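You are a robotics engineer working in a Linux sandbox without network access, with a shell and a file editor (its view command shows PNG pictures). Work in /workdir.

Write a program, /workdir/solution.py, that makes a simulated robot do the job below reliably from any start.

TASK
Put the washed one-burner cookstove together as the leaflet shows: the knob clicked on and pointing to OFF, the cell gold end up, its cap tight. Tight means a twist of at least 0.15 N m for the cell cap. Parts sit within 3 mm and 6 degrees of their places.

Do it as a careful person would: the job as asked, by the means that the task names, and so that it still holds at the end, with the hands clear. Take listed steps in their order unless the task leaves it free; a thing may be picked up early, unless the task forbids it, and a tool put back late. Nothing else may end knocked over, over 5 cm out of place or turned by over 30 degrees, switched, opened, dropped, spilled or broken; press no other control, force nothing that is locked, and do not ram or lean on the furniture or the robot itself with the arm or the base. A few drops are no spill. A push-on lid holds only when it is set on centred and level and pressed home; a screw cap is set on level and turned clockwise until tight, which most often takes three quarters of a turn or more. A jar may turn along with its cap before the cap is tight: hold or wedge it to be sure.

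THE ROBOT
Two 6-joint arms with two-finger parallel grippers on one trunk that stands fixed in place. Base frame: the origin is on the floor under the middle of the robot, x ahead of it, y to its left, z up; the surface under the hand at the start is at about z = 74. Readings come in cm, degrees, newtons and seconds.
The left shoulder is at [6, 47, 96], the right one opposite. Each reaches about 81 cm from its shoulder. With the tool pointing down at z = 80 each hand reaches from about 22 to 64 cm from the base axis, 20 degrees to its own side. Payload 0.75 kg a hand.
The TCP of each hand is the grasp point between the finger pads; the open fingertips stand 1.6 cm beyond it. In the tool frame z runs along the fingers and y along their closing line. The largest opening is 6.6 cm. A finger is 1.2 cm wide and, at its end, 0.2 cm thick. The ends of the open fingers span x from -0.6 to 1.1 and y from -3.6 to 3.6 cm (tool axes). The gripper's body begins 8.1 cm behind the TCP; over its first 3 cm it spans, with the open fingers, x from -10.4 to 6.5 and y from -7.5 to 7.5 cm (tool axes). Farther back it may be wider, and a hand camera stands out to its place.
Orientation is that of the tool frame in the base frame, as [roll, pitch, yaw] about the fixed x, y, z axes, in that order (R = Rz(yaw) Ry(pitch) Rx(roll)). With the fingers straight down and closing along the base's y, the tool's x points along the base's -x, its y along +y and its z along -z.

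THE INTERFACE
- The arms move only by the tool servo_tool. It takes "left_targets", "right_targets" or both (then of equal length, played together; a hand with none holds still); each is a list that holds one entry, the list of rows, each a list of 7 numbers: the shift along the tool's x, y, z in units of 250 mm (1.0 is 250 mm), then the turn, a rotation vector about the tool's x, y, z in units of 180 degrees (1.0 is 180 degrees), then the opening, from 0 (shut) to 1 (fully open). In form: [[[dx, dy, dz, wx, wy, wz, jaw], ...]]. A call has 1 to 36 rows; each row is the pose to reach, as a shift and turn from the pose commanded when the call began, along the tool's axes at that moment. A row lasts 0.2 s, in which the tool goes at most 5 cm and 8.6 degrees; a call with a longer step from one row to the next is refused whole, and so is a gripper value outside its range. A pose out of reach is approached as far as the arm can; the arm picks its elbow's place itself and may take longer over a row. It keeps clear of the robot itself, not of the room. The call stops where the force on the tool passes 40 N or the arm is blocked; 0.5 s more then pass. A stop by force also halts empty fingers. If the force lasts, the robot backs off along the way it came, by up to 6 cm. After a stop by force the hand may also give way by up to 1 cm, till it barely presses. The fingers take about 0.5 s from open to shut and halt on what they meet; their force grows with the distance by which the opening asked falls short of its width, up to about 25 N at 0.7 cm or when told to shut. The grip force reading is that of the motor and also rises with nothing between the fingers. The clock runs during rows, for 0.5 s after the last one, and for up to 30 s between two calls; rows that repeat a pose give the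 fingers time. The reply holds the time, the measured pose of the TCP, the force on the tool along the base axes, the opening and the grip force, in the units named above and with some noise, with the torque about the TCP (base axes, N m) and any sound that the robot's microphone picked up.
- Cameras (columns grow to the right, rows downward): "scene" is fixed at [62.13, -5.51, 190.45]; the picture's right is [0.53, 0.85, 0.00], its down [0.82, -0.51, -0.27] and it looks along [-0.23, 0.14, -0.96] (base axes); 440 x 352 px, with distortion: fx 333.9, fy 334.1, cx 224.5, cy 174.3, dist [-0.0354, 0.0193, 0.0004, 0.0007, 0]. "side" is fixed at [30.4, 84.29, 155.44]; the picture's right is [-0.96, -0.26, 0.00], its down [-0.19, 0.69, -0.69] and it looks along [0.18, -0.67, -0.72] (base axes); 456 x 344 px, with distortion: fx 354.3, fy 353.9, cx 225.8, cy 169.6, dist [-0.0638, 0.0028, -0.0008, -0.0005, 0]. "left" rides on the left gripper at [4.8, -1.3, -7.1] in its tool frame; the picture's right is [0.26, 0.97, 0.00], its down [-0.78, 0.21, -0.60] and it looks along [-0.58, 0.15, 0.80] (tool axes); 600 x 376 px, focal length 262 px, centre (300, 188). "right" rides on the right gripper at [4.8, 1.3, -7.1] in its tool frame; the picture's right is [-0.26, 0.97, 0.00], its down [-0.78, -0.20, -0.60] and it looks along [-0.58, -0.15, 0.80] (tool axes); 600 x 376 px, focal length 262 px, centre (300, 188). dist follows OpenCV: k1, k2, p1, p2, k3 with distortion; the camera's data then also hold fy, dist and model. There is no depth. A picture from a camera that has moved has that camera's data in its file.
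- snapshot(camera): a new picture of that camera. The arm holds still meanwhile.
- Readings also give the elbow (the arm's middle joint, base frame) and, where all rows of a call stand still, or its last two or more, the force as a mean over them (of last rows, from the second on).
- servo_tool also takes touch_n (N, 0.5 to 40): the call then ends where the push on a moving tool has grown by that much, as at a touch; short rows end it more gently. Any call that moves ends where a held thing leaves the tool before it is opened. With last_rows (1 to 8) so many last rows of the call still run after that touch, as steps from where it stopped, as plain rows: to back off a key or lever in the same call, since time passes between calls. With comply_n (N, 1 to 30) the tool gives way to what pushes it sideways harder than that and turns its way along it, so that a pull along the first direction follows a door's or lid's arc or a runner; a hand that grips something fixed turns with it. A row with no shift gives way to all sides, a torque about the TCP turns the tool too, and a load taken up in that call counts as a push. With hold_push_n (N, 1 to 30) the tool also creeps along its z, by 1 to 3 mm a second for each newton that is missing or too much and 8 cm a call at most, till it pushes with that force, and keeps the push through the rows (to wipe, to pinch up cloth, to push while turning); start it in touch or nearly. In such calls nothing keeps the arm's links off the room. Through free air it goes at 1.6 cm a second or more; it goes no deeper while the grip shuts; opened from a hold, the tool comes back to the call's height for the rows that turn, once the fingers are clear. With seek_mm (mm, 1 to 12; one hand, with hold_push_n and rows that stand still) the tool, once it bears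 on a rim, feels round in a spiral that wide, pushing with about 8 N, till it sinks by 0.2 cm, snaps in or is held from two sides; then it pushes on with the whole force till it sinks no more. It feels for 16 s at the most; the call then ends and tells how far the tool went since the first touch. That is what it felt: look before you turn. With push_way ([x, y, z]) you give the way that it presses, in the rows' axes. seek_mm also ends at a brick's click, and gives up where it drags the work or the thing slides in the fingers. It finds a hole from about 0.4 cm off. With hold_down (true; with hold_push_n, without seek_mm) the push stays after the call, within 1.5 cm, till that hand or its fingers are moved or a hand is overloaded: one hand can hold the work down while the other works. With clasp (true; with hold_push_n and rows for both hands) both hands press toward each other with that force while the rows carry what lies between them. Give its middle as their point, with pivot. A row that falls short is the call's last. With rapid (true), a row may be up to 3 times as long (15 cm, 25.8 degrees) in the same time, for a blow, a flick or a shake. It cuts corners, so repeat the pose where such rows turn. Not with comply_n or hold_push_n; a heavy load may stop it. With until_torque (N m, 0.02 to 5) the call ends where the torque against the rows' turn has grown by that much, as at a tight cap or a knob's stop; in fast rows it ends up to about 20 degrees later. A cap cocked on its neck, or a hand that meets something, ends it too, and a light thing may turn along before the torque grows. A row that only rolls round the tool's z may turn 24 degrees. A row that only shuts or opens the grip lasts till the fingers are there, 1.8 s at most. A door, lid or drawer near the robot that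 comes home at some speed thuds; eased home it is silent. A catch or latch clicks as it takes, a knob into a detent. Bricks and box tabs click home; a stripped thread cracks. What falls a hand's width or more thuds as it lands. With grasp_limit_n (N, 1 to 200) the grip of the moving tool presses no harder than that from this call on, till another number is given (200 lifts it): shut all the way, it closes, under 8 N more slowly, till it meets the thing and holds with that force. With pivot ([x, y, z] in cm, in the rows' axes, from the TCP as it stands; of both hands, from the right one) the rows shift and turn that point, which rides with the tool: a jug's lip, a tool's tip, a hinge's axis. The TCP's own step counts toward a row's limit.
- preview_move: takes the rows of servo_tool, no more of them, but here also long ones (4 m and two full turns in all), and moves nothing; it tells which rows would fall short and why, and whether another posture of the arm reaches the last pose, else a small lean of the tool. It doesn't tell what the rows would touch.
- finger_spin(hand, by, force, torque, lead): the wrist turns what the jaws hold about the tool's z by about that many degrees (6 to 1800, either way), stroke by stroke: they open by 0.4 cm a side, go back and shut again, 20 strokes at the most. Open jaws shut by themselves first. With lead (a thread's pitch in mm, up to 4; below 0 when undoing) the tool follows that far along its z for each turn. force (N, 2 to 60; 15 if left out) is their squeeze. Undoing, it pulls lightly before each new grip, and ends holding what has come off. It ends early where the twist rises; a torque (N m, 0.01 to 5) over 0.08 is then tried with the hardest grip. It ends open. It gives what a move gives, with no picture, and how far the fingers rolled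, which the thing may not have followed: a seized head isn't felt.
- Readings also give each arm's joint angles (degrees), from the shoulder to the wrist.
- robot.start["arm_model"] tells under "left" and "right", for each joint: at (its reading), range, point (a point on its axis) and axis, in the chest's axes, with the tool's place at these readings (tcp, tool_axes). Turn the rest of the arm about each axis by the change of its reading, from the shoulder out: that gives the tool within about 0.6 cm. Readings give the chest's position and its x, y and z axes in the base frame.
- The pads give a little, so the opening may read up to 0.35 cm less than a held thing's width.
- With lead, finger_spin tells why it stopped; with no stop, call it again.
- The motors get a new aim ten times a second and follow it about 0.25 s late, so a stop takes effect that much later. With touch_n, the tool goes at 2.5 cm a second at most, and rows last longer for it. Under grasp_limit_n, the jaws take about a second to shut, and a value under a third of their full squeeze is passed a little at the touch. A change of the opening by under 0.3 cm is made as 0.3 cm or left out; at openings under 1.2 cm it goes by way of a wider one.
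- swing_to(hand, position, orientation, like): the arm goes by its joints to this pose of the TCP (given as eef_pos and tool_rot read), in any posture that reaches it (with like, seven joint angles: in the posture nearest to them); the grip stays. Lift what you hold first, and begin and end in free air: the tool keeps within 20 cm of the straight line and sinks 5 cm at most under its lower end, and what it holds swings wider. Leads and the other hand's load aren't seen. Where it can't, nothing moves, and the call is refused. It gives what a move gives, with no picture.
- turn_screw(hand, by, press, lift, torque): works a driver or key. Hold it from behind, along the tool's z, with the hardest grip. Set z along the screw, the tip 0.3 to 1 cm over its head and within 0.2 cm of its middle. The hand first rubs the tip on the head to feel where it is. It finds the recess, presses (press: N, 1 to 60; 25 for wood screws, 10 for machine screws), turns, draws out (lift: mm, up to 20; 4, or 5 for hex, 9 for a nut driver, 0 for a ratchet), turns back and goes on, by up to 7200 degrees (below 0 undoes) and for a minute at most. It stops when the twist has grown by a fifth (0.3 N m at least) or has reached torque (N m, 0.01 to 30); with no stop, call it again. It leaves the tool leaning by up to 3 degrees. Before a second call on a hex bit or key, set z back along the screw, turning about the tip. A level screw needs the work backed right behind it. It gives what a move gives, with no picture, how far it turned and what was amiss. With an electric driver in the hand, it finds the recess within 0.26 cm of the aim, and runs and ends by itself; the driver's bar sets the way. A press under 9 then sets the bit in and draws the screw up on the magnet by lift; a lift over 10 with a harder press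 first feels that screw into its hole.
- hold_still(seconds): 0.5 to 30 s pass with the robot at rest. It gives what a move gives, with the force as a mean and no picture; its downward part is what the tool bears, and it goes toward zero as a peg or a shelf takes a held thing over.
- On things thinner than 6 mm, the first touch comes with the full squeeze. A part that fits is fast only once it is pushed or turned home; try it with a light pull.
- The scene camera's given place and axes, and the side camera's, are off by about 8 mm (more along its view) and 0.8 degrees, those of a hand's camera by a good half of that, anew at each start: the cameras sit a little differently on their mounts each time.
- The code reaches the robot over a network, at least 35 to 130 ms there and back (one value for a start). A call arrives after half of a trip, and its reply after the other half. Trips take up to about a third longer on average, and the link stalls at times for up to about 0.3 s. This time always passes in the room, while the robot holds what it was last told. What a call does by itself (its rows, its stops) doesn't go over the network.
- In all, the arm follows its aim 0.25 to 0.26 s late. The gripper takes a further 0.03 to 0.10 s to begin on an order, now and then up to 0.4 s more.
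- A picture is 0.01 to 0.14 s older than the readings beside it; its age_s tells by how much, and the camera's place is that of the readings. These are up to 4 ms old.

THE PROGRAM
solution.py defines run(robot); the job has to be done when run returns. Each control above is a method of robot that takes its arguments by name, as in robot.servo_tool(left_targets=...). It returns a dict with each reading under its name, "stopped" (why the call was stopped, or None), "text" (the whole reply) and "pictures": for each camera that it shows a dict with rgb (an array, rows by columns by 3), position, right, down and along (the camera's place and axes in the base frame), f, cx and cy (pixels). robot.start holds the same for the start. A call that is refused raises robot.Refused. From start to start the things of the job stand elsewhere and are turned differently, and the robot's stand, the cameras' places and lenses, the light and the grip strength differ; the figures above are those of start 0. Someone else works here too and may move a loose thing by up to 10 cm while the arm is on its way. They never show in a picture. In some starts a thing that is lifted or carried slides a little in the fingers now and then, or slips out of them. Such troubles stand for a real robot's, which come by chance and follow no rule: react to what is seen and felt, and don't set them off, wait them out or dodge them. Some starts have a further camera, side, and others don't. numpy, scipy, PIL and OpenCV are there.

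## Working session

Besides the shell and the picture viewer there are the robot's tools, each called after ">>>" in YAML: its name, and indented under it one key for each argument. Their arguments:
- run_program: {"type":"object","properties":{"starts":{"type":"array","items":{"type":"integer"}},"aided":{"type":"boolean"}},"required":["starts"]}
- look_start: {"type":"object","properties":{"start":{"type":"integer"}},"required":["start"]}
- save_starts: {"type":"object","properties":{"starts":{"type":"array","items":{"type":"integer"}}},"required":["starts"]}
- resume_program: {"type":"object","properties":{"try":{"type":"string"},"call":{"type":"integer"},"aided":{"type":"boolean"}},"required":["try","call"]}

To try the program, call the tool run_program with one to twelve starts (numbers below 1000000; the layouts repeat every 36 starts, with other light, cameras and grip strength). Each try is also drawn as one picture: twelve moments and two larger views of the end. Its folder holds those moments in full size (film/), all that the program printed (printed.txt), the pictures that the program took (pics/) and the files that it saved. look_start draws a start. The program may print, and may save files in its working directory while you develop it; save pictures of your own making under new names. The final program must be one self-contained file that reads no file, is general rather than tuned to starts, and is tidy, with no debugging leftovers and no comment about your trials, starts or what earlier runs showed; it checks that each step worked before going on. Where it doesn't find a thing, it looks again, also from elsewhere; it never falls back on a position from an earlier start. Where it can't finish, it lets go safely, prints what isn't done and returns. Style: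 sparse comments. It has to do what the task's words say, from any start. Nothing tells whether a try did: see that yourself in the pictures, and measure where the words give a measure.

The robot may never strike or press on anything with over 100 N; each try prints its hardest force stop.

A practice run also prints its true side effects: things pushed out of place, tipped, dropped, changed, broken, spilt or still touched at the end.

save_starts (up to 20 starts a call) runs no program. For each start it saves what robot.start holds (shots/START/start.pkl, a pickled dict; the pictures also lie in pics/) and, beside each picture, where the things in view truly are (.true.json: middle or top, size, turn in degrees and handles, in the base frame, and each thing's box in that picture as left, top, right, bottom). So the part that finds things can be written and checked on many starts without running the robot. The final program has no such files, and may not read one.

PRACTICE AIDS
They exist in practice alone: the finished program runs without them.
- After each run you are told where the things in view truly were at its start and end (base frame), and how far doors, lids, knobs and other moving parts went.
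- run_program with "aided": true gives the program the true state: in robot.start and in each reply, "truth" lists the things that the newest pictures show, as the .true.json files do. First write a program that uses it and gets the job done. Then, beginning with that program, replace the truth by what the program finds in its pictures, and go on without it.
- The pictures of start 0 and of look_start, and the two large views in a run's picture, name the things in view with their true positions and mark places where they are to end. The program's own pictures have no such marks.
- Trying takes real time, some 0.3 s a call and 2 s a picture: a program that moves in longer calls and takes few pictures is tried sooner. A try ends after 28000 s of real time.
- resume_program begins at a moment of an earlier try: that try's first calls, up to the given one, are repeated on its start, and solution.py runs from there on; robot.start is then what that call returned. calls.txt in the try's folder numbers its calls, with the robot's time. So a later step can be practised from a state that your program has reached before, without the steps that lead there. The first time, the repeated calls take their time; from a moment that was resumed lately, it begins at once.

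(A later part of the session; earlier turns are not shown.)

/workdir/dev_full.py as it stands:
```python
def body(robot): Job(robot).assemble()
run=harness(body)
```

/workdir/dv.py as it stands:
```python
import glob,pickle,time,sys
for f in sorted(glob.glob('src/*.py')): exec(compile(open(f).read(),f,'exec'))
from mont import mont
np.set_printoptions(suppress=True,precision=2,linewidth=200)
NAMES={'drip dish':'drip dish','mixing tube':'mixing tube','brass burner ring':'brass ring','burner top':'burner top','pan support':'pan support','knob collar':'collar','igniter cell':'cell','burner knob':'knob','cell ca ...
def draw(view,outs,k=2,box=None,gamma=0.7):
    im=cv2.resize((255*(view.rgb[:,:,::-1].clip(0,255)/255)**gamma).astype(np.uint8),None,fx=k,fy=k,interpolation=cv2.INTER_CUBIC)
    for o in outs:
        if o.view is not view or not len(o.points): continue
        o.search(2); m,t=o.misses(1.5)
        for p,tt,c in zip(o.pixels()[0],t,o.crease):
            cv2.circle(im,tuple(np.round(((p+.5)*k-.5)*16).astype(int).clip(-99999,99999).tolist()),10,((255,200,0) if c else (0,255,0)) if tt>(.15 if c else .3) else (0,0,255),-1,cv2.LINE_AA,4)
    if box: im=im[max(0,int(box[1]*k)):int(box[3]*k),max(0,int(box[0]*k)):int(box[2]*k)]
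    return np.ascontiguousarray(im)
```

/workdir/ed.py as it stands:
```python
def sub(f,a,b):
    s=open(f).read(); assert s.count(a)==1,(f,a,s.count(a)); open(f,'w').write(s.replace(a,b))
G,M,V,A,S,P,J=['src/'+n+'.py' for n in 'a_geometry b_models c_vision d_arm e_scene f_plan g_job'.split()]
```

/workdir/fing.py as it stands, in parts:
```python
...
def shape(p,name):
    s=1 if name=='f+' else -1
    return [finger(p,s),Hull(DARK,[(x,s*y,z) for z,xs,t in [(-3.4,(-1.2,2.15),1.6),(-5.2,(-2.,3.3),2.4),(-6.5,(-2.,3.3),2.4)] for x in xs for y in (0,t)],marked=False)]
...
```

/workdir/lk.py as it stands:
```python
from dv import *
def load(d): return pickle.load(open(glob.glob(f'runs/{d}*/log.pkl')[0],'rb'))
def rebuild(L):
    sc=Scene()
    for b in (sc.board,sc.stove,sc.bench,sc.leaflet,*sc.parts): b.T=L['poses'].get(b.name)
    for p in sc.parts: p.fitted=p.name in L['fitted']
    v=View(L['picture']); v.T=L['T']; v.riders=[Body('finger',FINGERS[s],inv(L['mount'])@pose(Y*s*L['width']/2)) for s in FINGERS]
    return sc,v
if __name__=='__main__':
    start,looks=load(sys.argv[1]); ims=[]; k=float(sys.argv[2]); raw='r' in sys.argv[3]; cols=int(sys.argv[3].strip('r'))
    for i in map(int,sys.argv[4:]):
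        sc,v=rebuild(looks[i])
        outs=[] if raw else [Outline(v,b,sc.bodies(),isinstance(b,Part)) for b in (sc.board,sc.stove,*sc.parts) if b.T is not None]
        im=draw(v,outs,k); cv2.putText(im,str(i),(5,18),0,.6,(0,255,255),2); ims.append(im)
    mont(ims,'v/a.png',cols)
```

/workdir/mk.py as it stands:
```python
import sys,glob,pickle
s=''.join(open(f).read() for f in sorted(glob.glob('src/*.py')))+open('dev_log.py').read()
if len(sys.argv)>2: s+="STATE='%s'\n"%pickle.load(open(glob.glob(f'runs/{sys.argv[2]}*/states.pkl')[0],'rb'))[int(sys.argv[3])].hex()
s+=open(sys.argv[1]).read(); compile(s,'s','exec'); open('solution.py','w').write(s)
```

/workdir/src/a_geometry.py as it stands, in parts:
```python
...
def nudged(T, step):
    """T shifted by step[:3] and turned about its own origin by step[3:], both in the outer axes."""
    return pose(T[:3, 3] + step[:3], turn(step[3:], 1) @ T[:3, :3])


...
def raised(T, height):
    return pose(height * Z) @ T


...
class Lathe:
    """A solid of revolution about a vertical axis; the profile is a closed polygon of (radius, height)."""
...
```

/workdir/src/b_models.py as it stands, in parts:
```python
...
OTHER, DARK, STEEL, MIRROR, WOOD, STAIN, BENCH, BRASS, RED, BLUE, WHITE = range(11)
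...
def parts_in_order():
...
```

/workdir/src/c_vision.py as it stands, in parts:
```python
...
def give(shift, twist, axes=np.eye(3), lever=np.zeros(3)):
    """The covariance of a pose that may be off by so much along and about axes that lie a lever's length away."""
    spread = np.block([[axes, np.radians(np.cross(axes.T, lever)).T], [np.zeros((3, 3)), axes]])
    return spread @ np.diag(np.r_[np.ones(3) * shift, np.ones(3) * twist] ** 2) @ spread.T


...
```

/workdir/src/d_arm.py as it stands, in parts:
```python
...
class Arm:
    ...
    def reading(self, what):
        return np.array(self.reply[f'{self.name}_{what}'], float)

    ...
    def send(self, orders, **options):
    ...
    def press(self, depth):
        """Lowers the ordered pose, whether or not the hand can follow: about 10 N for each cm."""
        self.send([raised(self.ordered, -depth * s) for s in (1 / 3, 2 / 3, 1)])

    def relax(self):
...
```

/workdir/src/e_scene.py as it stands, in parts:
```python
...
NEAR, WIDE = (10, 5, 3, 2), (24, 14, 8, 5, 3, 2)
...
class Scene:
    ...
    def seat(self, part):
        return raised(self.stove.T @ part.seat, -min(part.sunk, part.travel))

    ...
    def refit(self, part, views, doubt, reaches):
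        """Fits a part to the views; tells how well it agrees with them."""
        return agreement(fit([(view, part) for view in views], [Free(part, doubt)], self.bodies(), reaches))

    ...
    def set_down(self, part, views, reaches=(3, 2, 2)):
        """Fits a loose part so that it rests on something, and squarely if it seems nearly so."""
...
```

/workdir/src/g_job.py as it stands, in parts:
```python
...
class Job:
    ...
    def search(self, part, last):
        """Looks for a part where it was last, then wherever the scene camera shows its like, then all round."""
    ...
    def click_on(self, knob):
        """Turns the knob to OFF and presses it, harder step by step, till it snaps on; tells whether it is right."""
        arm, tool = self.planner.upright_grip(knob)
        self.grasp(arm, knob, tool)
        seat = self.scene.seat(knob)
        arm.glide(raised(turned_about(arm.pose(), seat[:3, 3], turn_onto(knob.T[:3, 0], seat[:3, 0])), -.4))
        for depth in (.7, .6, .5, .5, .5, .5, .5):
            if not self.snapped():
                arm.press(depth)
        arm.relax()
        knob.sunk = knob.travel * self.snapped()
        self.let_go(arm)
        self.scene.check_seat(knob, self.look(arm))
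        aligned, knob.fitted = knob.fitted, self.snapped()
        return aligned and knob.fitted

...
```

```bash
cd /workdir && awk '$1>=297 && $1<=334' runs/028_start6/log.txt | grep -vE "trim|place_load" | sed -E 's/ +/ /g' | cut -c1-210; for r in 025_start14 025_start20 025_start9 025_start13 025_start21; do echo $r; grep -E "press|snap|click" runs/$r/log.txt | sed -E 's/ +/ /g' | cut -c1-90; done
```

```text
 297 475.9 look #19 left q [-42. 42. 62. -26. 57. 55.] cam 0.80 [ 0.02 0.03 0.01 -0.09 0.04 -0.09]
 297 475.9 check_seat 0.76 fitted True knob seat [-0.04 -0.02 0. ] tilt [0. 0.] yaw 1.3 | true [46.2, -0.5, 84.7] T0 y-88.0 err [-0.04 0.04 0.02]
 297 475.9 > grasp knob
 299 479.2 set_jaw 3.4 lag [ 0.07 -0.28 0.8 ] F [-12. 12. -2.] w 3.30
 299 479.2 travel left to [44.57 1.35 89.54] tilt 18 miss [ 0.08 -0.19 0.33 -0.38 -0.31 0.35] lag [ 0.07 -0.28 0.8 ] F [-12. 12. -2.] w 3.30
 300 479.2 look #20 left q [-45. 49. 45. -14. 72. 43.] cam 0.83 [ 0.02 0.06 0.03 0. -0.01 -0.14]
 301 481.6 glide miss [-0.05 0.04 -0.3 0.1 -0.1 -0.08] lag [ 0.01 -0.28 0.65] F [-6. 6. 1.] w 2.70
 302 482.7 glide miss [ 0.09 -0.14 -0.03 -0.19 -0.11 0.07] lag [ 0.11 -0.3 1.13] F [ 0. -0. 2.] w 2.70
 305 486.9 glide miss [-0.05 0.09 -0.11 0.39 0.1 -0.27] lag [ 0.05 -0.35 0.69] F [-5. 5. 1.] w 2.70
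 306 488.3 set_jaw 0.0 lag [ 0.03 -0.31 0.66] F [-3. 3. 3.] w 1.25
 307 489.4 glide miss [ 0.07 -0.03 0.39 -0.28 -0.18 0.39] lag [ 0.48 -0.38 0.87] F [-14. 15. 3.] w 1.25
 308 490.6 press 0.7 lag [ 0.44 -0.36 0.2 ] F [-6. 9. 10.] w 1.25
 309 491.8 press 0.6 lag [ 0.43 -0.34 -0.39] F [-6. 9. 18.] w 1.25
 310 493.0 press 0.5 lag [ 0.41 -0.31 -0.86] F [-6. 11. 22.] w 1.25
 311 494.2 press 0.5 lag [ 0.38 -0.27 -1.31] F [-9. 14. 27.] w 1.25
 312 495.4 press 0.5 lag [ 0.37 -0.26 -1.79] F [-11. 14. 30.] w 1.25
 313 496.8 ** servo_tool ['stopped in row 3 (left hand): the force on the tool passed its limit at 51 N (the readings'] [([46.27, -0.5, 86.2], [-8.3, 8.0, 1.4], 1.25, 26.2)]
 313 496.8 !! Setback press stopped in row 3 (left hand): the force on the tool passed its limit at 51 N (the readings are from after the stop); the commanded pose is now the measured one
 313 496.8 > recover knob False
 314 498.1 set_jaw 2.8 lag [-0.03 0.02 -0.04] F [ 2. -1. 3.] w 2.76
 315 500.3 glide miss [ 0.17 -0.28 1.8 -1.44 -1.35 -0.04] lag [0.1 0.18 1.76] F [ 12. -12. -2.] w 2.76
 317 502.0 > grasp knob
 319 504.4 set_jaw 3.4 lag [ 0.12 -0.37 0.83] F [-12. 12. -1.] w 3.35
 319 504.4 travel left to [44.57 1.35 89.54] tilt 18 miss [-0.01 -0.01 0.34 -0.15 -0.41 -0.15] lag [ 0.12 -0.37 0.83] F [-12. 12. -1.] w 3.35
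 320 504.4 look #21 left q [-45. 49. 46. -14. 71. 44.] cam 0.82 [ 0.03 0.08 0.02 -0.08 0.05 -0.26]
 321 506.8 glide miss [ 0.22 -0.31 0.73 -1. -0.91 0.05] lag [ 0.04 -0.29 0.52] F [-2. 3. 3.] w 2.76
 322 508.2 glide miss [-0.02 -0.02 -0.1 0.3 0.11 -0.03] lag [ 0.39 -0.18 3.4 ] F [ 14. -14. 0.] w 2.76
 323 509.9 glide miss [ 0.02 0. 0.16 -0.04 -0.2 0.27] lag [ 0.09 -0.37 0.75] F [-10. 11. 0.] w 2.76
 324 511.3 set_jaw 0.0 lag [ 0.11 -0.35 0.74] F [-4. 5. 2.] w 1.25
 325 512.5 glide miss [ 0.1 -0.02 0.36 -0.08 -0.07 -0.13] lag [ 0.24 -0.17 0.5 ] F [-14. 14. 3.] w 1.25
 326 513.7 press 0.7 lag [ 0.2 -0.16 -0.17] F [ 1. 1. 17.] w 1.25
 327 514.9 press 0.6 lag [ 0.2 -0.15 -0.76] F [-9. 10. 18.] w 1.22
 328 516.1 press 0.5 lag [ 0.2 -0.15 -1.27] F [-6. 8. 22.] w 1.22
 329 517.2 press 0.5 lag [ 0.19 -0.12 -1.74] F [-4. 8. 26.] w 1.25
 330 518.4 ** servo_tool ['heard: snap'] [([46.29, -0.54, 86.3], [-9.0, 14.0, 27.8], 1.25, 26.1)]
 330 518.4 press 0.5 lag [ 0.21 -0.1 -2.11] F [-9. 14. 28.] w 1.25
 331 519.6 relax lag [ 0.34 -0.35 2.03] F [-4. 5. 3.] w 1.22
 332 520.8 set_jaw 2.7 lag [ 0.29 -0.37 2.02] F [-6. 7. -1.] w 2.73
 333 523.0 glide miss [-0.04 0.08 -0.13 0.11 0.2 -0. ] lag [ 0.26 -0.09 3.37] F [ 12. -12. -2.] w 2.73
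 334 523.0 look #22 left q [-44. 49. 47. -15. 70. 46.] cam 0.81 [ 0.01 0.09 0.01 -0.01 0.04 -0.15]
 334 523.0 check_seat 0.77 fitted True knob seat [0.03 0.03 0. ] tilt [0. 0.] yaw -0.2 | true [46.2, -0.5, 84.5] T0 y-91.0 err [ 0.02 -0.03 0.02]
 334 523.0 persist install knob True
 334 523.0 move cell right tilt 0 cost 0.0 rest False
 334 523.0 > grasp cell
025_start14
 246 402.3 press 0.7 lag [ 0.02 -0.08 -0.81] F [-2. 2. 23.] w 1.22
 247 403.4 ** servo_tool {'heard': 'snap'} ['heard: snap']
 247 403.4 press 0.6 lag [ 0.06 -0.09 -1.28] F [-6. 6. 24.] w 1.22
025_start20
 310 484.6 press 0.7 lag [ 0.05 0.02 -0.85] F [-2. 2. 22.] w 1.23
 311 485.8 ** servo_tool {'heard': 'snap'} ['heard: snap']
 311 485.8 press 0.6 lag [ 0.04 -0.02 -1.34] F [-7. 4. 28.] w 1.23
025_start9
 279 467.6 press 0.7 lag [-0.01 -0.13 -0.88] F [-1. 1. 21.] w 1.26
 280 468.8 ** servo_tool {'heard': 'snap'} ['heard: snap']
 280 468.8 press 0.6 lag [-0.05 -0.16 -1.4 ] F [-6. 7. 26.] w 1.26
025_start13
 306 488.9 press 0.7 lag [-0.07 0.16 -0.56] F [ 4. 3. 18.] w 1.25
 307 490.1 press 0.6 lag [-0.09 0.14 -1.16] F [ 2. 0. 22.] w 1.25
 308 491.3 press 0.5 lag [-0.1 0.12 -1.64] F [-1. -3. 24.] w 1.25
 309 492.4 ** servo_tool {'heard': 'snap'} ['heard: snap']
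 309 492.4 press 0.5 lag [-0.08 0.15 -2.05] F [-4. -6. 29.] w 1.25
025_start21
 247 409.9 press 0.7 lag [ 0.09 -0.01 -0.78] F [-5. 6. 18.] w 1.26
 248 411.1 ** servo_tool {'heard': 'snap'} ['heard: snap']
 248 411.1 press 0.6 lag [ 0.1 -0.05 -1.27] F [-1. 4. 24.] w 1.26
```

```bash
cd /workdir && cat > /tmp/e6.py <<'EOF'
import sys; sys.path.insert(0,'/workdir')
from ed import *
sub(A,'''        """Lowers the ordered pose, whether or not the hand can follow: about 10 N for each cm."""
        self.send([raised(self.ordered, -depth * s) for s in (1 / 3, 2 / 3, 1)])
''','''        """Bears down harder, by about 10 N for each cm, with a slight wiggle and giving way sideways."""
        shift = np.r_[.012 * self.reading('wrist_force')[:2], -depth]
        self.send([nudged(self.ordered, np.r_[shift * s, 2.5 * np.sin(2 * np.pi * s) * Z]) for s in np.arange(1, 9) / 8])
''')
sub(J,"(.7, .6, .5, .5, .5, .5, .5)","(.7, .6, .5, .4, .4, .4, .4, .4)")
EOF
python3 /tmp/e6.py; python3 mk.py dev_full.py
```

```text
(no output)
```

>>> run_program:
  starts: [24,33,11,4,18,28,26,19]
  aided: true

```text
start 24: the program ran to its end; ended at 673 s after 412 calls; force stops 0; side effects: none; picture: runs/029_start24/film.png
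truly, at the start (base frame, cm): drip dish middle [55.5, -26.3, 76.0], turned -96.0 degrees; mixing tube middle [34.0, 17.5, 78.1], turned -90.0 degrees; brass burner ring middle [34.4, 40.8, 75.6], turned 56.0 degrees; burner top middle [46.0, 38.8, 76.1], turned -89.0 degrees; pan support middle [50.5, 24.0, 78.7], turned -90.0 degrees; knob collar middle [38.5, -22.0, 76.3], turned -90.0 degrees; igniter cell middle [30.6, -45.5, 76.5], turned -127.0 degrees; burner knob middle [27.4, -8.7, 76.1], turned -154.0 degrees; cell cap middle [43.8, -42.7, 76.4], turned -54.0 degrees; one-burner stove body middle [46.2, -3.3, 79.9], turned -90.0 degrees; burner parts board middle [45.0, -2.0, 75.7], turned -90.0 degrees
truly, at the end (base frame, cm): drip dish middle [50.4, -1.9, 83.0], turned -96.0 degrees; mixing tube middle [50.3, -2.0, 82.9], turned -48.0 degrees; brass burner ring middle [50.3, -2.0, 86.1], turned -72.0 degrees; burner top middle [50.2, -2.0, 87.2], turned -79.0 degrees; pan support middle [50.3, -2.0, 85.7], turned -180.0 degrees; knob collar middle [36.2, 4.5, 82.6], turned -84.0 degrees; igniter cell middle [36.3, -9.5, 81.9], turned -69.0 degrees; burner knob middle [36.2, 4.5, 84.5], turned -88.0 degrees; cell cap middle [36.3, -9.5, 83.6], turned -43.0 degrees
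The stove is put together.

start 33: the program ran to its end; ended at 710 s after 456 calls; force stops 0; side effects: none; picture: runs/029_start33/film.png
truly, at the start (base frame, cm): drip dish middle [63.6, -13.6, 76.0], turned -112.0 degrees; mixing tube middle [44.0, 32.5, 78.1], turned -90.0 degrees; brass burner ring middle [49.8, 54.9, 75.8], turned 106.0 degrees; burner top middle [42.0, 52.9, 76.1], turned -12.0 degrees; pan support middle [60.5, 39.0, 78.7], turned -90.0 degrees; knob collar middle [48.5, -7.0, 76.3], turned -90.0 degrees; igniter cell middle [48.4, -21.4, 77.7], turned -55.0 degrees; burner knob middle [37.2, -8.6, 76.1], turned -72.0 degrees; cell cap middle [41.4, -29.5, 75.8], turned 14.0 degrees; one-burner stove body middle [56.2, 11.8, 79.9], turned -90.0 degrees; burner parts board middle [55.0, 13.0, 75.7], turned -90.0 degrees
truly, at the end (base frame, cm): drip dish middle [60.1, 13.1, 83.0], turned -35.0 degrees; mixing tube middle [60.2, 13.0, 82.9], turned -70.0 degrees; brass burner ring middle [60.2, 13.0, 86.1], turned 14.0 degrees; burner top middle [60.1, 13.0, 87.2], turned 31.0 degrees; pan support middle [60.1, 12.9, 85.7], turned -90.0 degrees; knob collar middle [46.3, 19.6, 82.6], turned -52.0 degrees; igniter cell middle [46.1, 5.7, 81.9], turned -18.0 degrees; burner knob middle [46.2, 19.6, 84.5], turned -92.0 degrees; cell cap middle [46.1, 5.6, 83.6], turned 107.0 degrees; roti box handle middle [52.5, -69.5, 76.1], turned -90.0 degrees
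drip dish: it is not where it was seen
The stove is put together.

start 11: the program ran to its end; ended at 847 s after 485 calls; force stops 0; side effects: none; picture: runs/029_start11/film.png
truly, at the start (base frame, cm): drip dish middle [62.0, -21.5, 76.0], turned -90.0 degrees; mixing tube middle [40.5, 22.6, 78.1], turned 89.0 degrees; brass burner ring middle [37.4, 37.0, 75.8], turned 93.0 degrees; burner top middle [40.7, 29.4, 76.1], turned -160.0 degrees; pan support middle [59.1, 36.6, 78.7], turned -110.0 degrees; knob collar middle [48.5, -17.0, 76.3], turned -90.0 degrees; igniter cell middle [39.2, -32.4, 77.7], turned 161.0 degrees; burner knob middle [58.9, -39.6, 76.0], turned -39.0 degrees; cell cap middle [38.7, -39.0, 75.8], turned 162.0 degrees; one-burner stove body middle [56.2, 1.8, 79.9], turned -90.0 degrees; burner parts board middle [55.0, 3.0, 75.7], turned -90.0 degrees
truly, at the end (base frame, cm): drip dish middle [60.3, 2.9, 83.0], turned -111.0 degrees; mixing tube middle [60.3, 3.0, 82.9], turned -149.0 degrees; brass burner ring middle [60.2, 3.0, 86.1], turned -154.0 degrees; burner top middle [60.2, 3.0, 87.2], turned -59.0 degrees; pan support middle [60.3, 2.9, 85.7], turned -180.0 degrees; knob collar middle [46.3, 9.5, 82.6], turned -149.0 degrees; igniter cell middle [46.3, -4.5, 81.9], turned -179.0 degrees; burner knob middle [46.3, 9.5, 84.5], turned -92.0 degrees; cell cap middle [46.3, -4.5, 83.6], turned -123.0 degrees
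The stove is put together.

start 4: the program ran to its end; ended at 673 s after 422 calls; force stops 0; side effects: none; picture: runs/029_start4/film.png
truly, at the start (base frame, cm): drip dish middle [59.6, -34.1, 76.0], turned 85.0 degrees; mixing tube middle [39.0, 12.5, 78.1], turned -90.0 degrees; brass burner ring middle [34.4, 27.2, 76.2], turned 48.0 degrees; burner top middle [43.0, 32.1, 76.1], turned 74.0 degrees; pan support middle [55.5, 19.0, 78.7], turned -90.0 degrees; knob collar middle [43.5, -27.0, 76.3], turned -90.0 degrees; igniter cell middle [36.1, -36.0, 77.7], turned 117.0 degrees; burner knob middle [45.8, -35.8, 76.6], turned 3.0 degrees; cell cap middle [33.6, -29.3, 76.4], turned 81.0 degrees; one-burner stove body middle [51.2, -8.2, 79.9], turned -90.0 degrees; burner parts board middle [50.0, -7.0, 75.7], turned -90.0 degrees
truly, at the end (base frame, cm): drip dish middle [55.3, -6.8, 83.0], turned 94.0 degrees; mixing tube middle [55.3, -6.9, 82.9], turned -106.0 degrees; brass burner ring middle [55.3, -7.1, 86.1], turned -75.0 degrees; burner top middle [55.3, -7.1, 87.2], turned 172.0 degrees; pan support middle [55.2, -6.9, 85.7], turned 180.0 degrees; knob collar middle [41.3, -0.4, 82.6], turned -79.0 degrees; igniter cell middle [41.3, -14.4, 81.9], turned 144.0 degrees; burner knob middle [41.3, -0.4, 84.5], turned -92.0 degrees; cell cap middle [41.2, -14.4, 83.6], turned 76.0 degrees
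The stove is put together.

start 18: the program ran to its end; ended at 677 s after 415 calls; force stops 0; side effects: none; picture: runs/029_start18/film.png
truly, at the start (base frame, cm): drip dish middle [57.2, -17.6, 76.0], turned 169.0 degrees; mixing tube middle [34.0, 27.5, 78.1], turned -90.0 degrees; brass burner ring middle [34.0, 36.5, 76.2], turned -90.0 degrees; burner top middle [28.7, 45.0, 76.1], turned -10.0 degrees; pan support middle [50.0, 39.3, 78.7], turned -2.0 degrees; knob collar middle [38.5, -12.0, 76.3], turned -90.0 degrees; igniter cell middle [41.7, -37.2, 75.3], turned 180.0 degrees; burner knob middle [30.3, -18.7, 76.6], turned 85.0 degrees; cell cap middle [49.9, -34.6, 75.8], turned -71.0 degrees; one-burner stove body middle [46.2, 6.8, 79.9], turned -90.0 degrees; burner parts board middle [45.0, 8.0, 75.7], turned -90.0 degrees
truly, at the end (base frame, cm): drip dish middle [50.1, 7.9, 83.0], turned 156.0 degrees; mixing tube middle [50.2, 8.0, 82.9], turned -102.0 degrees; brass burner ring middle [50.3, 7.9, 86.1], turned -134.0 degrees; burner top middle [50.4, 7.9, 87.2], turned -117.0 degrees; pan support middle [50.2, 8.0, 85.7], turned 0.0 degrees; knob collar middle [36.2, 14.5, 82.6], turned -173.0 degrees; igniter cell middle [36.2, 0.6, 81.9], turned 19.0 degrees; burner knob middle [36.2, 14.6, 84.5], turned -88.0 degrees; cell cap middle [36.2, 0.6, 83.6], turned -15.0 degrees; roti box handle middle [42.5, -74.5, 76.1], turned -90.0 degrees
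The stove is put together.

start 28: the program ran to its end; ended at 717 s after 441 calls; force stops 0; side effects: none; picture: runs/029_start28/film.png
truly, at the start (base frame, cm): drip dish middle [56.0, -19.7, 76.0], turned 63.0 degrees; mixing tube middle [28.9, 28.3, 78.1], turned -20.0 degrees; brass burner ring middle [29.9, 40.1, 76.2], turned 89.0 degrees; burner top middle [37.1, 50.3, 75.1], turned -3.0 degrees; pan support middle [50.5, 34.0, 78.7], turned -90.0 degrees; knob collar middle [38.5, -12.0, 76.3], turned -90.0 degrees; igniter cell middle [31.3, -36.0, 75.3], turned -5.0 degrees; burner knob middle [28.9, -15.9, 76.6], turned 46.0 degrees; cell cap middle [47.0, -34.8, 75.8], turned 28.0 degrees; one-burner stove body middle [46.2, 6.8, 79.9], turned -90.0 degrees; burner parts board middle [45.0, 8.0, 75.7], turned -90.0 degrees
truly, at the end (base frame, cm): drip dish middle [50.3, 8.1, 83.0], turned 47.0 degrees; mixing tube middle [50.2, 7.9, 82.9], turned -25.0 degrees; brass burner ring middle [50.3, 7.9, 86.1], turned -17.0 degrees; burner top middle [50.3, 7.9, 87.2], turned -98.0 degrees; pan support middle [50.2, 7.9, 85.7], turned -89.0 degrees; knob collar middle [36.2, 14.4, 82.6], turned -132.0 degrees; igniter cell middle [36.2, 0.5, 81.9], turned -52.0 degrees; burner knob middle [36.2, 14.5, 84.5], turned -90.0 degrees; cell cap middle [36.2, 0.5, 83.6], turned 74.0 degrees; roti box handle middle [42.5, -74.5, 76.1], turned -90.0 degrees; one-burner stove body middle [46.2, 6.7, 79.9], turned -90.0 degrees; ghee pot middle [50.5, -77.5, 76.1], turned -90.0 degrees
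The stove is put together.

start 26: the program ran to its end; ended at 613 s after 383 calls; force stops 0; side effects: none; picture: runs/029_start26/film.png
truly, at the start (base frame, cm): drip dish middle [54.5, -25.6, 76.0], turned 174.0 degrees; mixing tube middle [34.0, 27.5, 78.1], turned -90.0 degrees; brass burner ring middle [32.7, 38.2, 76.2], turned -179.0 degrees; burner top middle [45.8, 48.6, 76.1], turned -156.0 degrees; pan support middle [50.5, 34.0, 78.7], turned -90.0 degrees; knob collar middle [38.5, -12.0, 76.3], turned -90.0 degrees; igniter cell middle [29.0, 0.3, 77.7], turned 41.0 degrees; burner knob middle [41.6, -35.3, 75.4], turned 89.0 degrees; cell cap middle [28.8, -6.2, 76.4], turned -92.0 degrees; one-burner stove body middle [46.2, 6.8, 79.9], turned -90.0 degrees; burner parts board middle [45.0, 8.0, 75.7], turned -90.0 degrees
truly, at the end (base frame, cm): drip dish middle [50.2, 7.9, 83.0], turned -104.0 degrees; mixing tube middle [50.3, 7.9, 82.9], turned -99.0 degrees; brass burner ring middle [50.3, 7.9, 86.1], turned -159.0 degrees; burner top middle [50.4, 7.9, 87.2], turned 153.0 degrees; pan support middle [50.3, 8.0, 85.7], turned -90.0 degrees; knob collar middle [36.3, 14.5, 82.6], turned -54.0 degrees; igniter cell middle [36.2, 0.4, 81.9], turned 80.0 degrees; burner knob middle [36.3, 14.4, 84.5], turned -88.0 degrees; cell cap middle [36.3, 0.4, 83.6], turned -119.0 degrees; roti box handle middle [42.5, -74.5, 76.1], turned -90.0 degrees; one-burner stove body middle [46.3, 6.7, 79.9], turned -90.0 degrees; ghee pot middle [50.5, -77.5, 76.1], turned -90.0 degrees
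The stove is put together.

start 19: the program ran to its end; ended at 626 s after 385 calls; force stops 0; side effects: none; picture: runs/029_start19/film.png
truly, at the start (base frame, cm): drip dish middle [56.5, -14.8, 76.0], turned -39.0 degrees; mixing tube middle [37.1, 31.3, 78.1], turned -177.0 degrees; brass burner ring middle [28.7, 41.4, 76.2], turned 119.0 degrees; burner top middle [37.3, 53.2, 76.1], turned 34.0 degrees; pan support middle [50.5, 39.0, 78.7], turned -90.0 degrees; knob collar middle [38.5, -7.0, 76.3], turned -90.0 degrees; igniter cell middle [33.1, -26.0, 77.7], turned -163.0 degrees; burner knob middle [35.3, -18.0, 76.6], turned -41.0 degrees; cell cap middle [40.6, -30.8, 75.2], turned 129.0 degrees; one-burner stove body middle [46.2, 11.8, 79.9], turned -90.0 degrees; burner parts board middle [45.0, 13.0, 75.7], turned -90.0 degrees
truly, at the end (base frame, cm): drip dish middle [50.4, 13.1, 83.0], turned -61.0 degrees; mixing tube middle [50.3, 13.0, 82.9], turned 178.0 degrees; brass burner ring middle [50.3, 13.0, 86.1], turned 96.0 degrees; burner top middle [50.2, 13.0, 87.2], turned -5.0 degrees; pan support middle [50.3, 12.9, 85.7], turned -90.0 degrees; knob collar middle [36.3, 19.4, 82.6], turned -63.0 degrees; igniter cell middle [36.3, 5.5, 81.9], turned -148.0 degrees; burner knob middle [36.3, 19.5, 84.5], turned -92.0 degrees; cell cap middle [36.3, 5.5, 83.6], turned 112.0 degrees; roti box handle middle [42.5, -69.5, 76.1], turned -90.0 degrees; one-burner stove body middle [46.3, 11.7, 79.9], turned -90.0 degrees; ghee pot middle [50.5, -72.5, 76.1], turned -90.0 degrees; burner parts board middle [45.0, 13.0, 75.7], turned -90.0 degrees
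The stove is put together.
```

```bash
cd /workdir && cat > st.py <<'EOF'
import sys,glob,re,numpy as np
for a in sys.argv[1:]:
  for d in sorted(glob.glob(f'runs/{a}*')):
    out=[]
    for l in open(d+'/log.txt'):
        l=re.sub(' +',' ',l)
        if m:=re.search(r' move (.*) (l|r)\w+ tilt (\d+) cost ([\d.]+) rest (\w)',l): out.append(f"| {m[1][-4:]} {m[2]}{m[3]}{'R' if m[5]=='T' else ''}")
        elif m:=re.search(r'settle 0?([\d.]+)',l): out.append('s'+m[1])
        elif m:=re.search(r'lower left (\S+)',l):
            if float(m[1])>.4: out.append('L'+m[1])
        elif m:=re.search(r'check_seat 0?([\d.]+) fitted (\w+)',l): out.append('c'+m[1]+('' if m[2]=='True' else 'NO'))
        elif m:=re.search(r'!! Setback (.*)',l): out.append('!!'+re.sub(r'stopped in row.*?: ','',m[1])[:28].strip())
        elif m:=re.search(r' press .*F \[(.*)\]',l): out.append('p'+m[1].split()[2].strip('.'))
        elif m:=re.search(r'stroke (\w)\w+ tilt (\d+) span (\d+)',l): out.append('/'); n=0
        elif m:=re.search(r'twist (\S+) q7 \S+ M (\S+)',l): n+=int(m[1]); out[-1]=f'/{n}:{m[2][1:]}'
    print(d[5:],' '.join(out))
EOF
python3 st.py 025_start1 025_start2 025_start9 029
```

```text
025_start13 | dish r33 s.78 c.78 | tube l45 s.71 c.72 | ring l40 s.84 c.86 |  top l45 s.47 c.62 | port l30R s.71 s.78 | port r12 s.81 c.76 | llar r6 s.67 c.84 | knob r26R s.84 s.90 | knob r6 s.81 c.81 p18 p22 p24 p29 c.81 | cell r0 s.82 c.82 | cap r23 s.61 c.52 /330:.04 /330:.01 /120:.58 /20:.44
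025_start14 | dish r33 s.21 !!grasp it is not where it was | dish r33 s.81 c.76 | tube l18 s.75 c.51 | ring l18 s.74 c.71 |  top l11 s.79 c.77 | port l12 s.78 c.70 | llar r18 s.72 c.86 | knob r44 s.80 c.84 p23 p24 c.74 | cell r52 s.64 !!travel the held thing left t | cell r45 s.76 c.67 | cap r1 s.61 c.57 /320:0.01 /320:.05 /125:.32 /20:.82
025_start20 | dish r33 s.59 L0.45 c.87 | tube l18 s.79 c.58 | ring l18 s.77 c.79 |  top l24 s.63 c.85 | port l12 s.79 c.78 | llar r35R s.59 s.55 | llar l0 s.57 c.81 | knob l30 s.80 c.73NO | knob l0 s.79 c.76 p22 p28 c.76 | cell r24 s.80 c.76 | cap r6 s.61 c.68 /330:.01 /330:.06 /105:.39 /20:.81
025_start21 | dish r33 s.69 c.85 | tube r24 s.80 c.56 | ring l24 s.10 !!grasp it is not where it was | ring l24 s.91 c.83 |  top l24 s.76 c.81 | port l24 s.88 c.85 | llar r12 s.69 c.80 | knob l21 s.72 c.81 p18 p24 c.83 | cell r31 s.29 !!grasp it is not where it was | cell r45 s.83 c.76 | cap r0 s.63 c.57 /330:.06 /330:.11 /95:.43 /20:.41
025_start9 | dish r33 s.84 c.78 | tube l18 s.67 c.60 | ring l10 s.83 c.81 |  top l18 s.90 c.72 | port l12 s.81 !!travel the held thing left t | port l12 s.82 !!travel the held thing left t | port l12 s.85 c.85 | llar r40 s.65 c.65 | knob l35 s.73 c.80 p21 p26 c.76 | cell r6 s.80 c.81 | cap r20 s.37 !!grasp it is not where it was | cap r17 s.48 L0.71 c.56 /180:.04 /190:0.01 /330:.04 /65:.39 /20:.56
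029_start11 | dish r33 s.77 L1.02 L0.94 c.71 | tube l35 s.39 s.68 | tube l35 s.55 c.73 | ring l17 s.79 c.80 |  top l35 s.64 c.85 | port l35 s.80 c.85 | llar r35 s.68 c.80NO | llar l0 | llar l0 s.63 c.78 | knob r17R s.70 s.80 | knob l0 s.85 c.81 p13 p18 c.80 | cell r6 s.80 c.81 | cap r13 s.63 c.60 /320:.04 /320:.04 /105:.35 /20:.58
029_start18 | dish r33 s.73 c.82 | tube l6 s.78 c.49 | ring l6 s.73 c.74 |  top l6 s.77 c.83 | port l0 s.82 c.74 | llar r30 s.64 c.88NO | llar l1 | llar l1 s.62 c.77 | knob r30 s.83 c.80 p24 p22 c.79 | cell r54 s.77 c.89 | cap r21 s.53 c.58 /330:.02 /330:.06 /80:.35 /20:.66
029_start19 | dish r33 s.77 c.72 | tube l0 s.79 c.58 | ring l0 s.66 c.77 |  top l0 s.77 c.87 | port l0 s.83 c.73 | llar l12 s.55 c.81 | knob l45 s.63 c.79 p28 c.78 | cell r12 s.81 c.81 | cap r12 s.64 c.60 /320:.06 /320:.05 /120:.33 /20:.55
029_start24 | dish r33 s.81 c.84 | tube l24 s.79 c.61 | ring l6 s.58 c.78 |  top l24 s.92 c.76 | port l24 s.82 c.76 | llar r12 s.72 c.84 | knob l12 s.70 c.77NO | knob l0 s.82 c.81 p19 p19 p27 c.80 | cell r0 s.77 c.80 | cap r3 s.51 c.54 /320:.06 /330:.11 /105:.40 /20:.69
029_start26 | dish r33 s.81 c.81 | tube l6 s.86 c.49 | ring l5 s.76 c.75 |  top l6 s.86 c.81 | port l0 s.85 c.66 | llar r30 s.61 c.87 | knob r30 s.82 c.81 p19 p24 c.85 | cell r0 s.78 c.86 | cap r0 s.61 c.53 /320:.04 /320:.03 /130:.33 /25:.43
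029_start28 | dish r33 s.67 c.75 | tube l6 s.81 c.65 | ring l6 s.73 c.81 |  top l8 s.76 c.84 | port l0 s.84 c.80 | llar r30 s.64 c.83NO | llar l0 | llar l0 s.60 c.83 | knob r12R s.80 s.81 | knob l0 s.80 c.77 p23 p25 c.76 | cell r48 s.81 L3.96 c.69 | cap r19 s.41 c.59 /330:.07 /330:.03 /110:.33 /20:.39
029_start33 | dish r33 s.17 !!grasp it is not where it was | dish r33 s.72 c.85 | tube l24 s.83 c.68 | ring l13 s.87 c.81 |  top l24 s.92 c.82 | port l18 s.79 c.85 | llar r35R s.62 s.57 | llar l0 s.60 c.82 | knob l33 s.67 c.75 p21 p26 c.76 | cell r24 s.78 c.83 | cap r9 s.74 c.69 /170:.09 /180:.10 /180:.10 /180:.07 /45:.38 /20:.65
029_start4 | dish r33 s.63 c.73 | tube r30 s.72 c.58 | ring l45 s.83 c.80 |  top l45 s.57 c.64 | port l35R s.79 s.87 | port r12 s.76 c.73 | llar r6 s.67 c.76 | knob r10 s.77 c.69 p12 p21 p17 c.68 | cell r0 s.70 c.75 | cap r0 s.58 c.48 /330:.07 /330:.05 /100:.45 /25:.35
```

```bash
cd /workdir && grep -B1 "fitted False" runs/02[59]_*/log.txt | sed -E 's/ +/ /g; s/runs.//; s/.log.txt//' | grep -v '^--' | cut -c1-210; grep -B1 -E "settle 0\.[34]" runs/02[59]_*/log.txt | sed -E 's/ +/ /g; s/runs.//; s/.log.txt//; s/ q \[.*//' | grep -v '^--' | cut -c1-210; cat lz.py
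```

```text
025_start20- 276 437.3 look #54 left q [-22. 22. 97. -32. 53. 91.] cam 0.83 [ 0.01 -0.05 0. -0.01 0.1 0.07]
025_start20: 276 437.3 check_seat 0.73 fitted False knob seat [-0.03 0.06 -0. ] tilt [-0. 0.] yaw 4.8 | true [46.2, 19.5, 84.7] T0 y-85.0 err [ 0.01 -0.17 0.02]
029_start11- 260 446.9 look #53 right q [53. 48. 58. 6. 37. -9.] cam 0.79 [ 0.04 -0.02 -0.09 -0.03 -0.04 -0.03]
029_start11: 260 446.9 check_seat 0.80 fitted False collar seat [ 0.26 0.28 -0.24] tilt [-0. 0.3] | true [46.3, 9.6, 82.6] T0 y-136.0 err [ 0.14 0.17 -0.18]
029_start18- 210 333.0 look #45 right q [ 69. 52. 48. -15. 50. 28.] cam 0.85 [ 0.01 0.01 0.01 0.12 0.1 -0.09]
029_start18: 210 333.0 check_seat 0.88 fitted False collar seat [ 0.16 0.22 -0.2 ] tilt [-0.8 0.3] | true [36.2, 14.6, 82.6] T0 y-178.0 err [ 0.12 0.1 -0.14]
029_start24- 236 390.4 look #50 left q [-47. 22. 99. -27. 40. 64.] cam 0.80 [ 0.09 0.01 -0.02 0.03 -0.09 -0.02]
029_start24: 236 390.4 check_seat 0.77 fitted False knob seat [-0.06 -0.02 -0.01] tilt [-0. 0.] yaw 5.3 | true [36.2, 4.5, 84.7] T0 y-84.0 err [-0.01 -0.02 0.01]
029_start28- 211 331.6 look #45 right q [66. 52. 49. -9. 49. 6.] cam 0.80 [ 0.11 -0.06 -0.02 -0.11 -0.07 -0.03]
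029_start28: 211 331.6 check_seat 0.83 fitted False collar seat [ 0.21 0.26 -0.23] tilt [-0.3 0.3] | true [36.2, 14.6, 82.6] T0 y-147.0 err [ 0.18 0.12 -0.17]
025_start13- 142 241.7 look #29 left
025_start13: 142 241.7 settle 0.47 burner top seat [-18.36 38.79 -11.13] tilt [ 0. -0.] | true [36.8, 31.6, 76.1] T0 y6.0 err [-0.03 0.15 0.05]
025_start9- 319 529.3 look #64 right
025_start9: 319 529.3 settle 0.37 cap seat [ 8.11 -34.64 -8.22] tilt [22.9 0.6] | true [49.2, -34.6, 75.8] T22 y17.0 err [ 0.09 -0.02 0.07]
025_start9- 330 551.2 look #67 right
025_start9: 330 551.2 settle 0.48 cap seat [ 8.05 -34.6 -8.19] tilt [24.3 2.5] | true [49.2, -34.6, 75.8] T22 y17.0 err [ 0.06 -0.01 0.09]
029_start11- 95 160.0 look #22 left
029_start11: 95 160.0 settle 0.39 mixing tube seat [-19.28 19.66 -4.81] tilt [ 0. -0.] | true [40.5, 22.6, 78.1] T0 y89.0 err [ 0.3 0.06 -0.01]
029_start28- 335 542.6 look #69 right
029_start28: 335 542.6 settle 0.41 cap seat [ 10.64 -34.9 -8.26] tilt [22.1 2.8] | true [47.0, -34.8, 75.8] T20 y27.0 err [ 0.03 -0.11 0.04]
from lk import *
start,looks=load(sys.argv[1]); ims=[]; raw='r' in sys.argv[2]; cols=int(sys.argv[2].strip('r'))
for a in sys.argv[3:]:
    i,name=a.split(':'); sc,v=rebuild(looks[int(i)]); p=[p for p in sc.parts if name in p.name][0]
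    c=v.project(p.middle()); r=v.f*(max(p.radius,p.height/2)*1.35+.3)/carry(inv(v.T),p.middle())[2]
    outs=[] if raw else [Outline(v,b,sc.bodies(),isinstance(b,Part)) for b in (sc.board,sc.stove,*sc.parts) if b.T is not None]
    im=draw(v,outs,round(250/r),list(np.r_[c-r,c+r]),.6); cv2.putText(im,a,(5,18),0,.6,(0,255,255),2); ims.append(im)
mont(ims,'v/a.png',cols)
```

```bash
cd /workdir && python3 lz.py 025_start9 3 64:cap && cp v/a.png v/1.png && python3 lz.py 029_start28 3 69:cap 45:collar && cp v/a.png v/2.png && python3 lz.py 029_start11 3 22:tube 53:collar && cp v/a.png v/3.png && python3 lz.py 025_start13 3 29:top && python3 -c "
import cv2,numpy as np
r=lambda n,w:cv2.resize(cv2.imread(f'v/{n}.png')[:,:int(cv2.imread(f'v/{n}.png').shape[1]*w/3)],(450*w,450))
cv2.imwrite('v/b.png',np.vstack([np.hstack([r(1,1),r(2,2)]),np.hstack([r(3,2),r('a',1)])]))"
```

```text
(no output)
```

View /workdir/v/b.png

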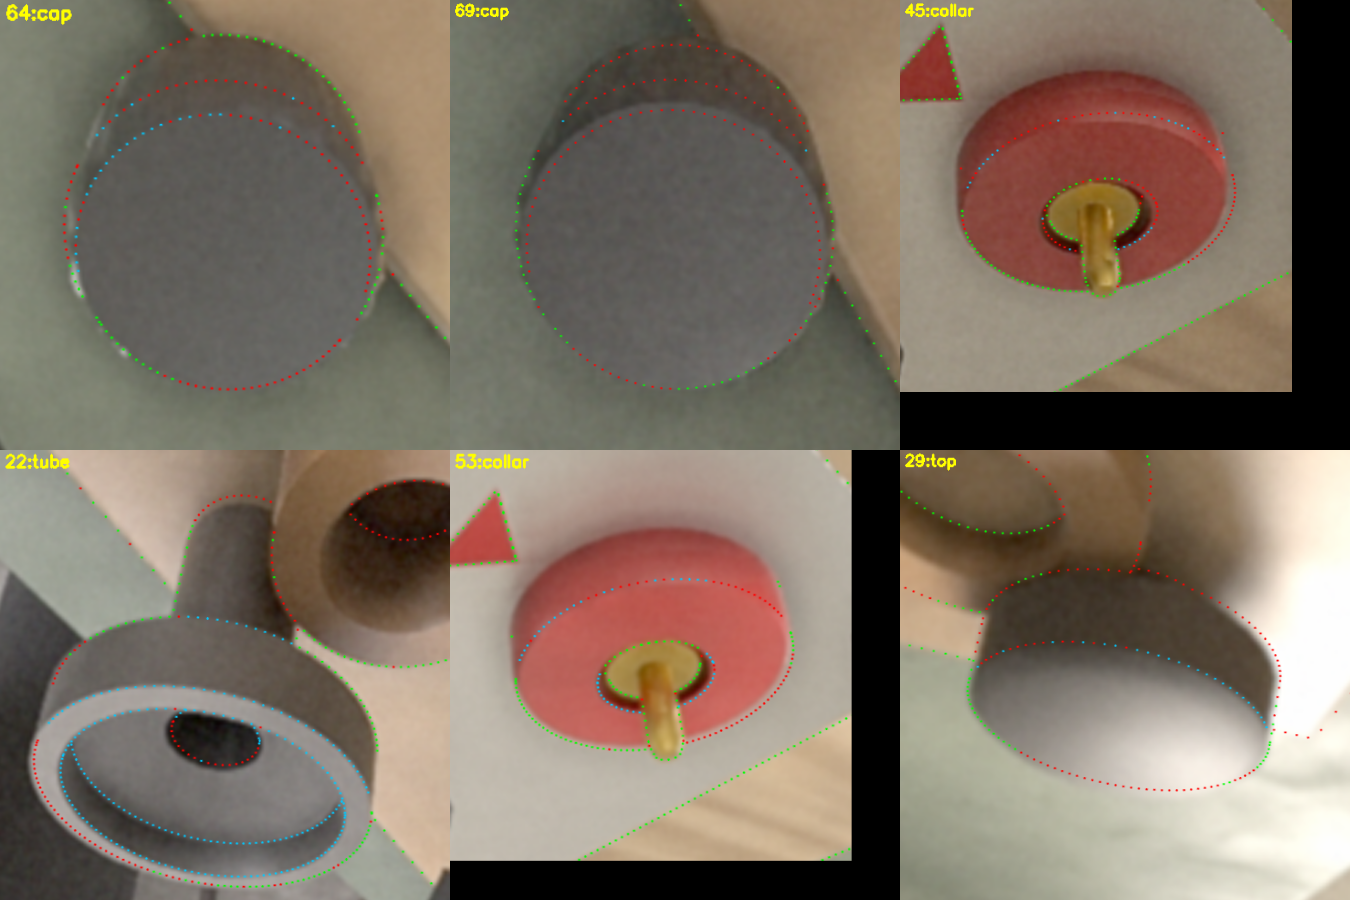

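```bash
cd /workdir && cat > pf.py <<'EOF'
from lk import *
import re
cv2.setNumThreads(1)
def cases(name,runs):
    out=[]
    for d in runs:
        L=open(d+'/log.txt').read().split('\n'); ids=[]
        for a,b in zip(L,L[1:]):
            m=re.search(r'(settle|check_seat) ([\d.]+) (fitted \w+ )?'+name,b)
            if m and float(m[2])>.33 and '#' in a: ids.append((int(re.search(r'#(\d+)',a)[1]),m[1]))
        looks=pickle.load(open(d+'/log.pkl','rb'))[1]
        out+=[(looks[i],k,d[5:]+f':{i}') for i,k in ids]
    return out
def score(name,solids,C,verbose=False):
    qs=[]
    for L,k,tag in C:
        sc,v=rebuild(L); p=[p for p in sc.parts if p.name==name][0]; p.solids=solids; p.corners=np.vstack([s.corners for s in solids])
        if k=='settle': q=sc.set_down(p,[v],(8,5,3,2))
        else: p.T=sc.seat(p); q=sc.refit(p,[v],give((.2,.2,.01),(.05,.05,3)),NEAR)
        qs.append(q)
    if verbose: print(np.round(qs,2))
    return np.mean(qs)
if __name__=='__main__':
    name=sys.argv[1]; C=cases(name,sorted(glob.glob('runs/029*')+glob.glob('runs/025_start[129]*')))
    if name=='cap': f=lambda x:[Lathe(DARK,[(0,0),(x[0],0),(x[1],x[2]),(0,x[2])])]; x=np.array([2.0,1.88,2.36])
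    else: f=lambda x:[Lathe(RED,[(x[0],0),(x[1],0),(x[1],x[2]),(x[3],x[4]),(x[0],x[4])])]; x=np.array([1.02,2.39,.65,2.2,.92])
    print('old',score(name,[p for p in parts_in_order() if p.name==name][0].solids,C,True)); s=score(name,f(x),C)
    for step in (.06,.06,.03):
        for i in range(len(x)):
            for sg in (1,-1):
                y=x.copy(); y[i]+=sg*step; t=score(name,f(y),C)
                if t>s: x,s=y,t; break
        print(x,s,flush=True)
    score(name,f(x),C,True)
EOF
export OMP_NUM_THREADS=1; (python3 pf.py cap > /tmp/cap.txt 2>&1 &  python3 pf.py collar > /tmp/col.txt 2>&1; wait); cat /tmp/cap.txt /tmp/col.txt
```

```text
[0.58 0.51 0.58 0.57 0.58 0.67 0.6  0.56 0.34 0.45 0.56 0.6  0.59 0.5  0.59 0.61 0.6  0.48 0.54 0.58 0.53 0.38 0.59 0.71 0.69 0.55 0.48]
old 0.5567149765451549
[1.94 1.88 2.36] 0.6074849164033077
[1.94 1.88 2.36] 0.6074849164033077
[1.97 1.85 2.39] 0.6236318090648195
[0.64 0.63 0.66 0.61 0.58 0.75 0.7  0.65 0.4  0.49 0.59 0.63 0.6  0.56 0.66 0.71 0.64 0.57 0.64 0.69 0.64 0.4  0.62 0.79 0.77 0.64 0.56]
[0.64 0.61 0.69 0.61 0.56 0.52 0.54 0.56 0.65 0.54 0.62 0.56 0.61 0.56 0.57 0.55 0.61 0.59 0.53 0.49 0.52 0.51 0.69 0.61 0.58 0.66 0.61 0.58 0.57 0.6  0.59 0.54 0.57 0.54 0.64 0.55]
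old 0.5826990247493703
[1.02 2.39 0.71 2.26 0.92] 0.7504959863611573
[1.02 2.39 0.71 2.32 0.92] 0.7628009079275698
[0.99 2.39 0.68 2.29 0.92] 0.779874326084844
[0.76 0.84 0.73 0.84 0.7  0.8  0.77 0.82 0.77 0.81 0.73 0.81 0.72 0.81 0.8  0.82 0.7  0.87 0.8  0.8  0.65 0.82 0.73 0.84 0.7  0.87 0.74 0.85 0.81 0.84 0.76 0.77 0.78 0.83 0.68 0.73]
```

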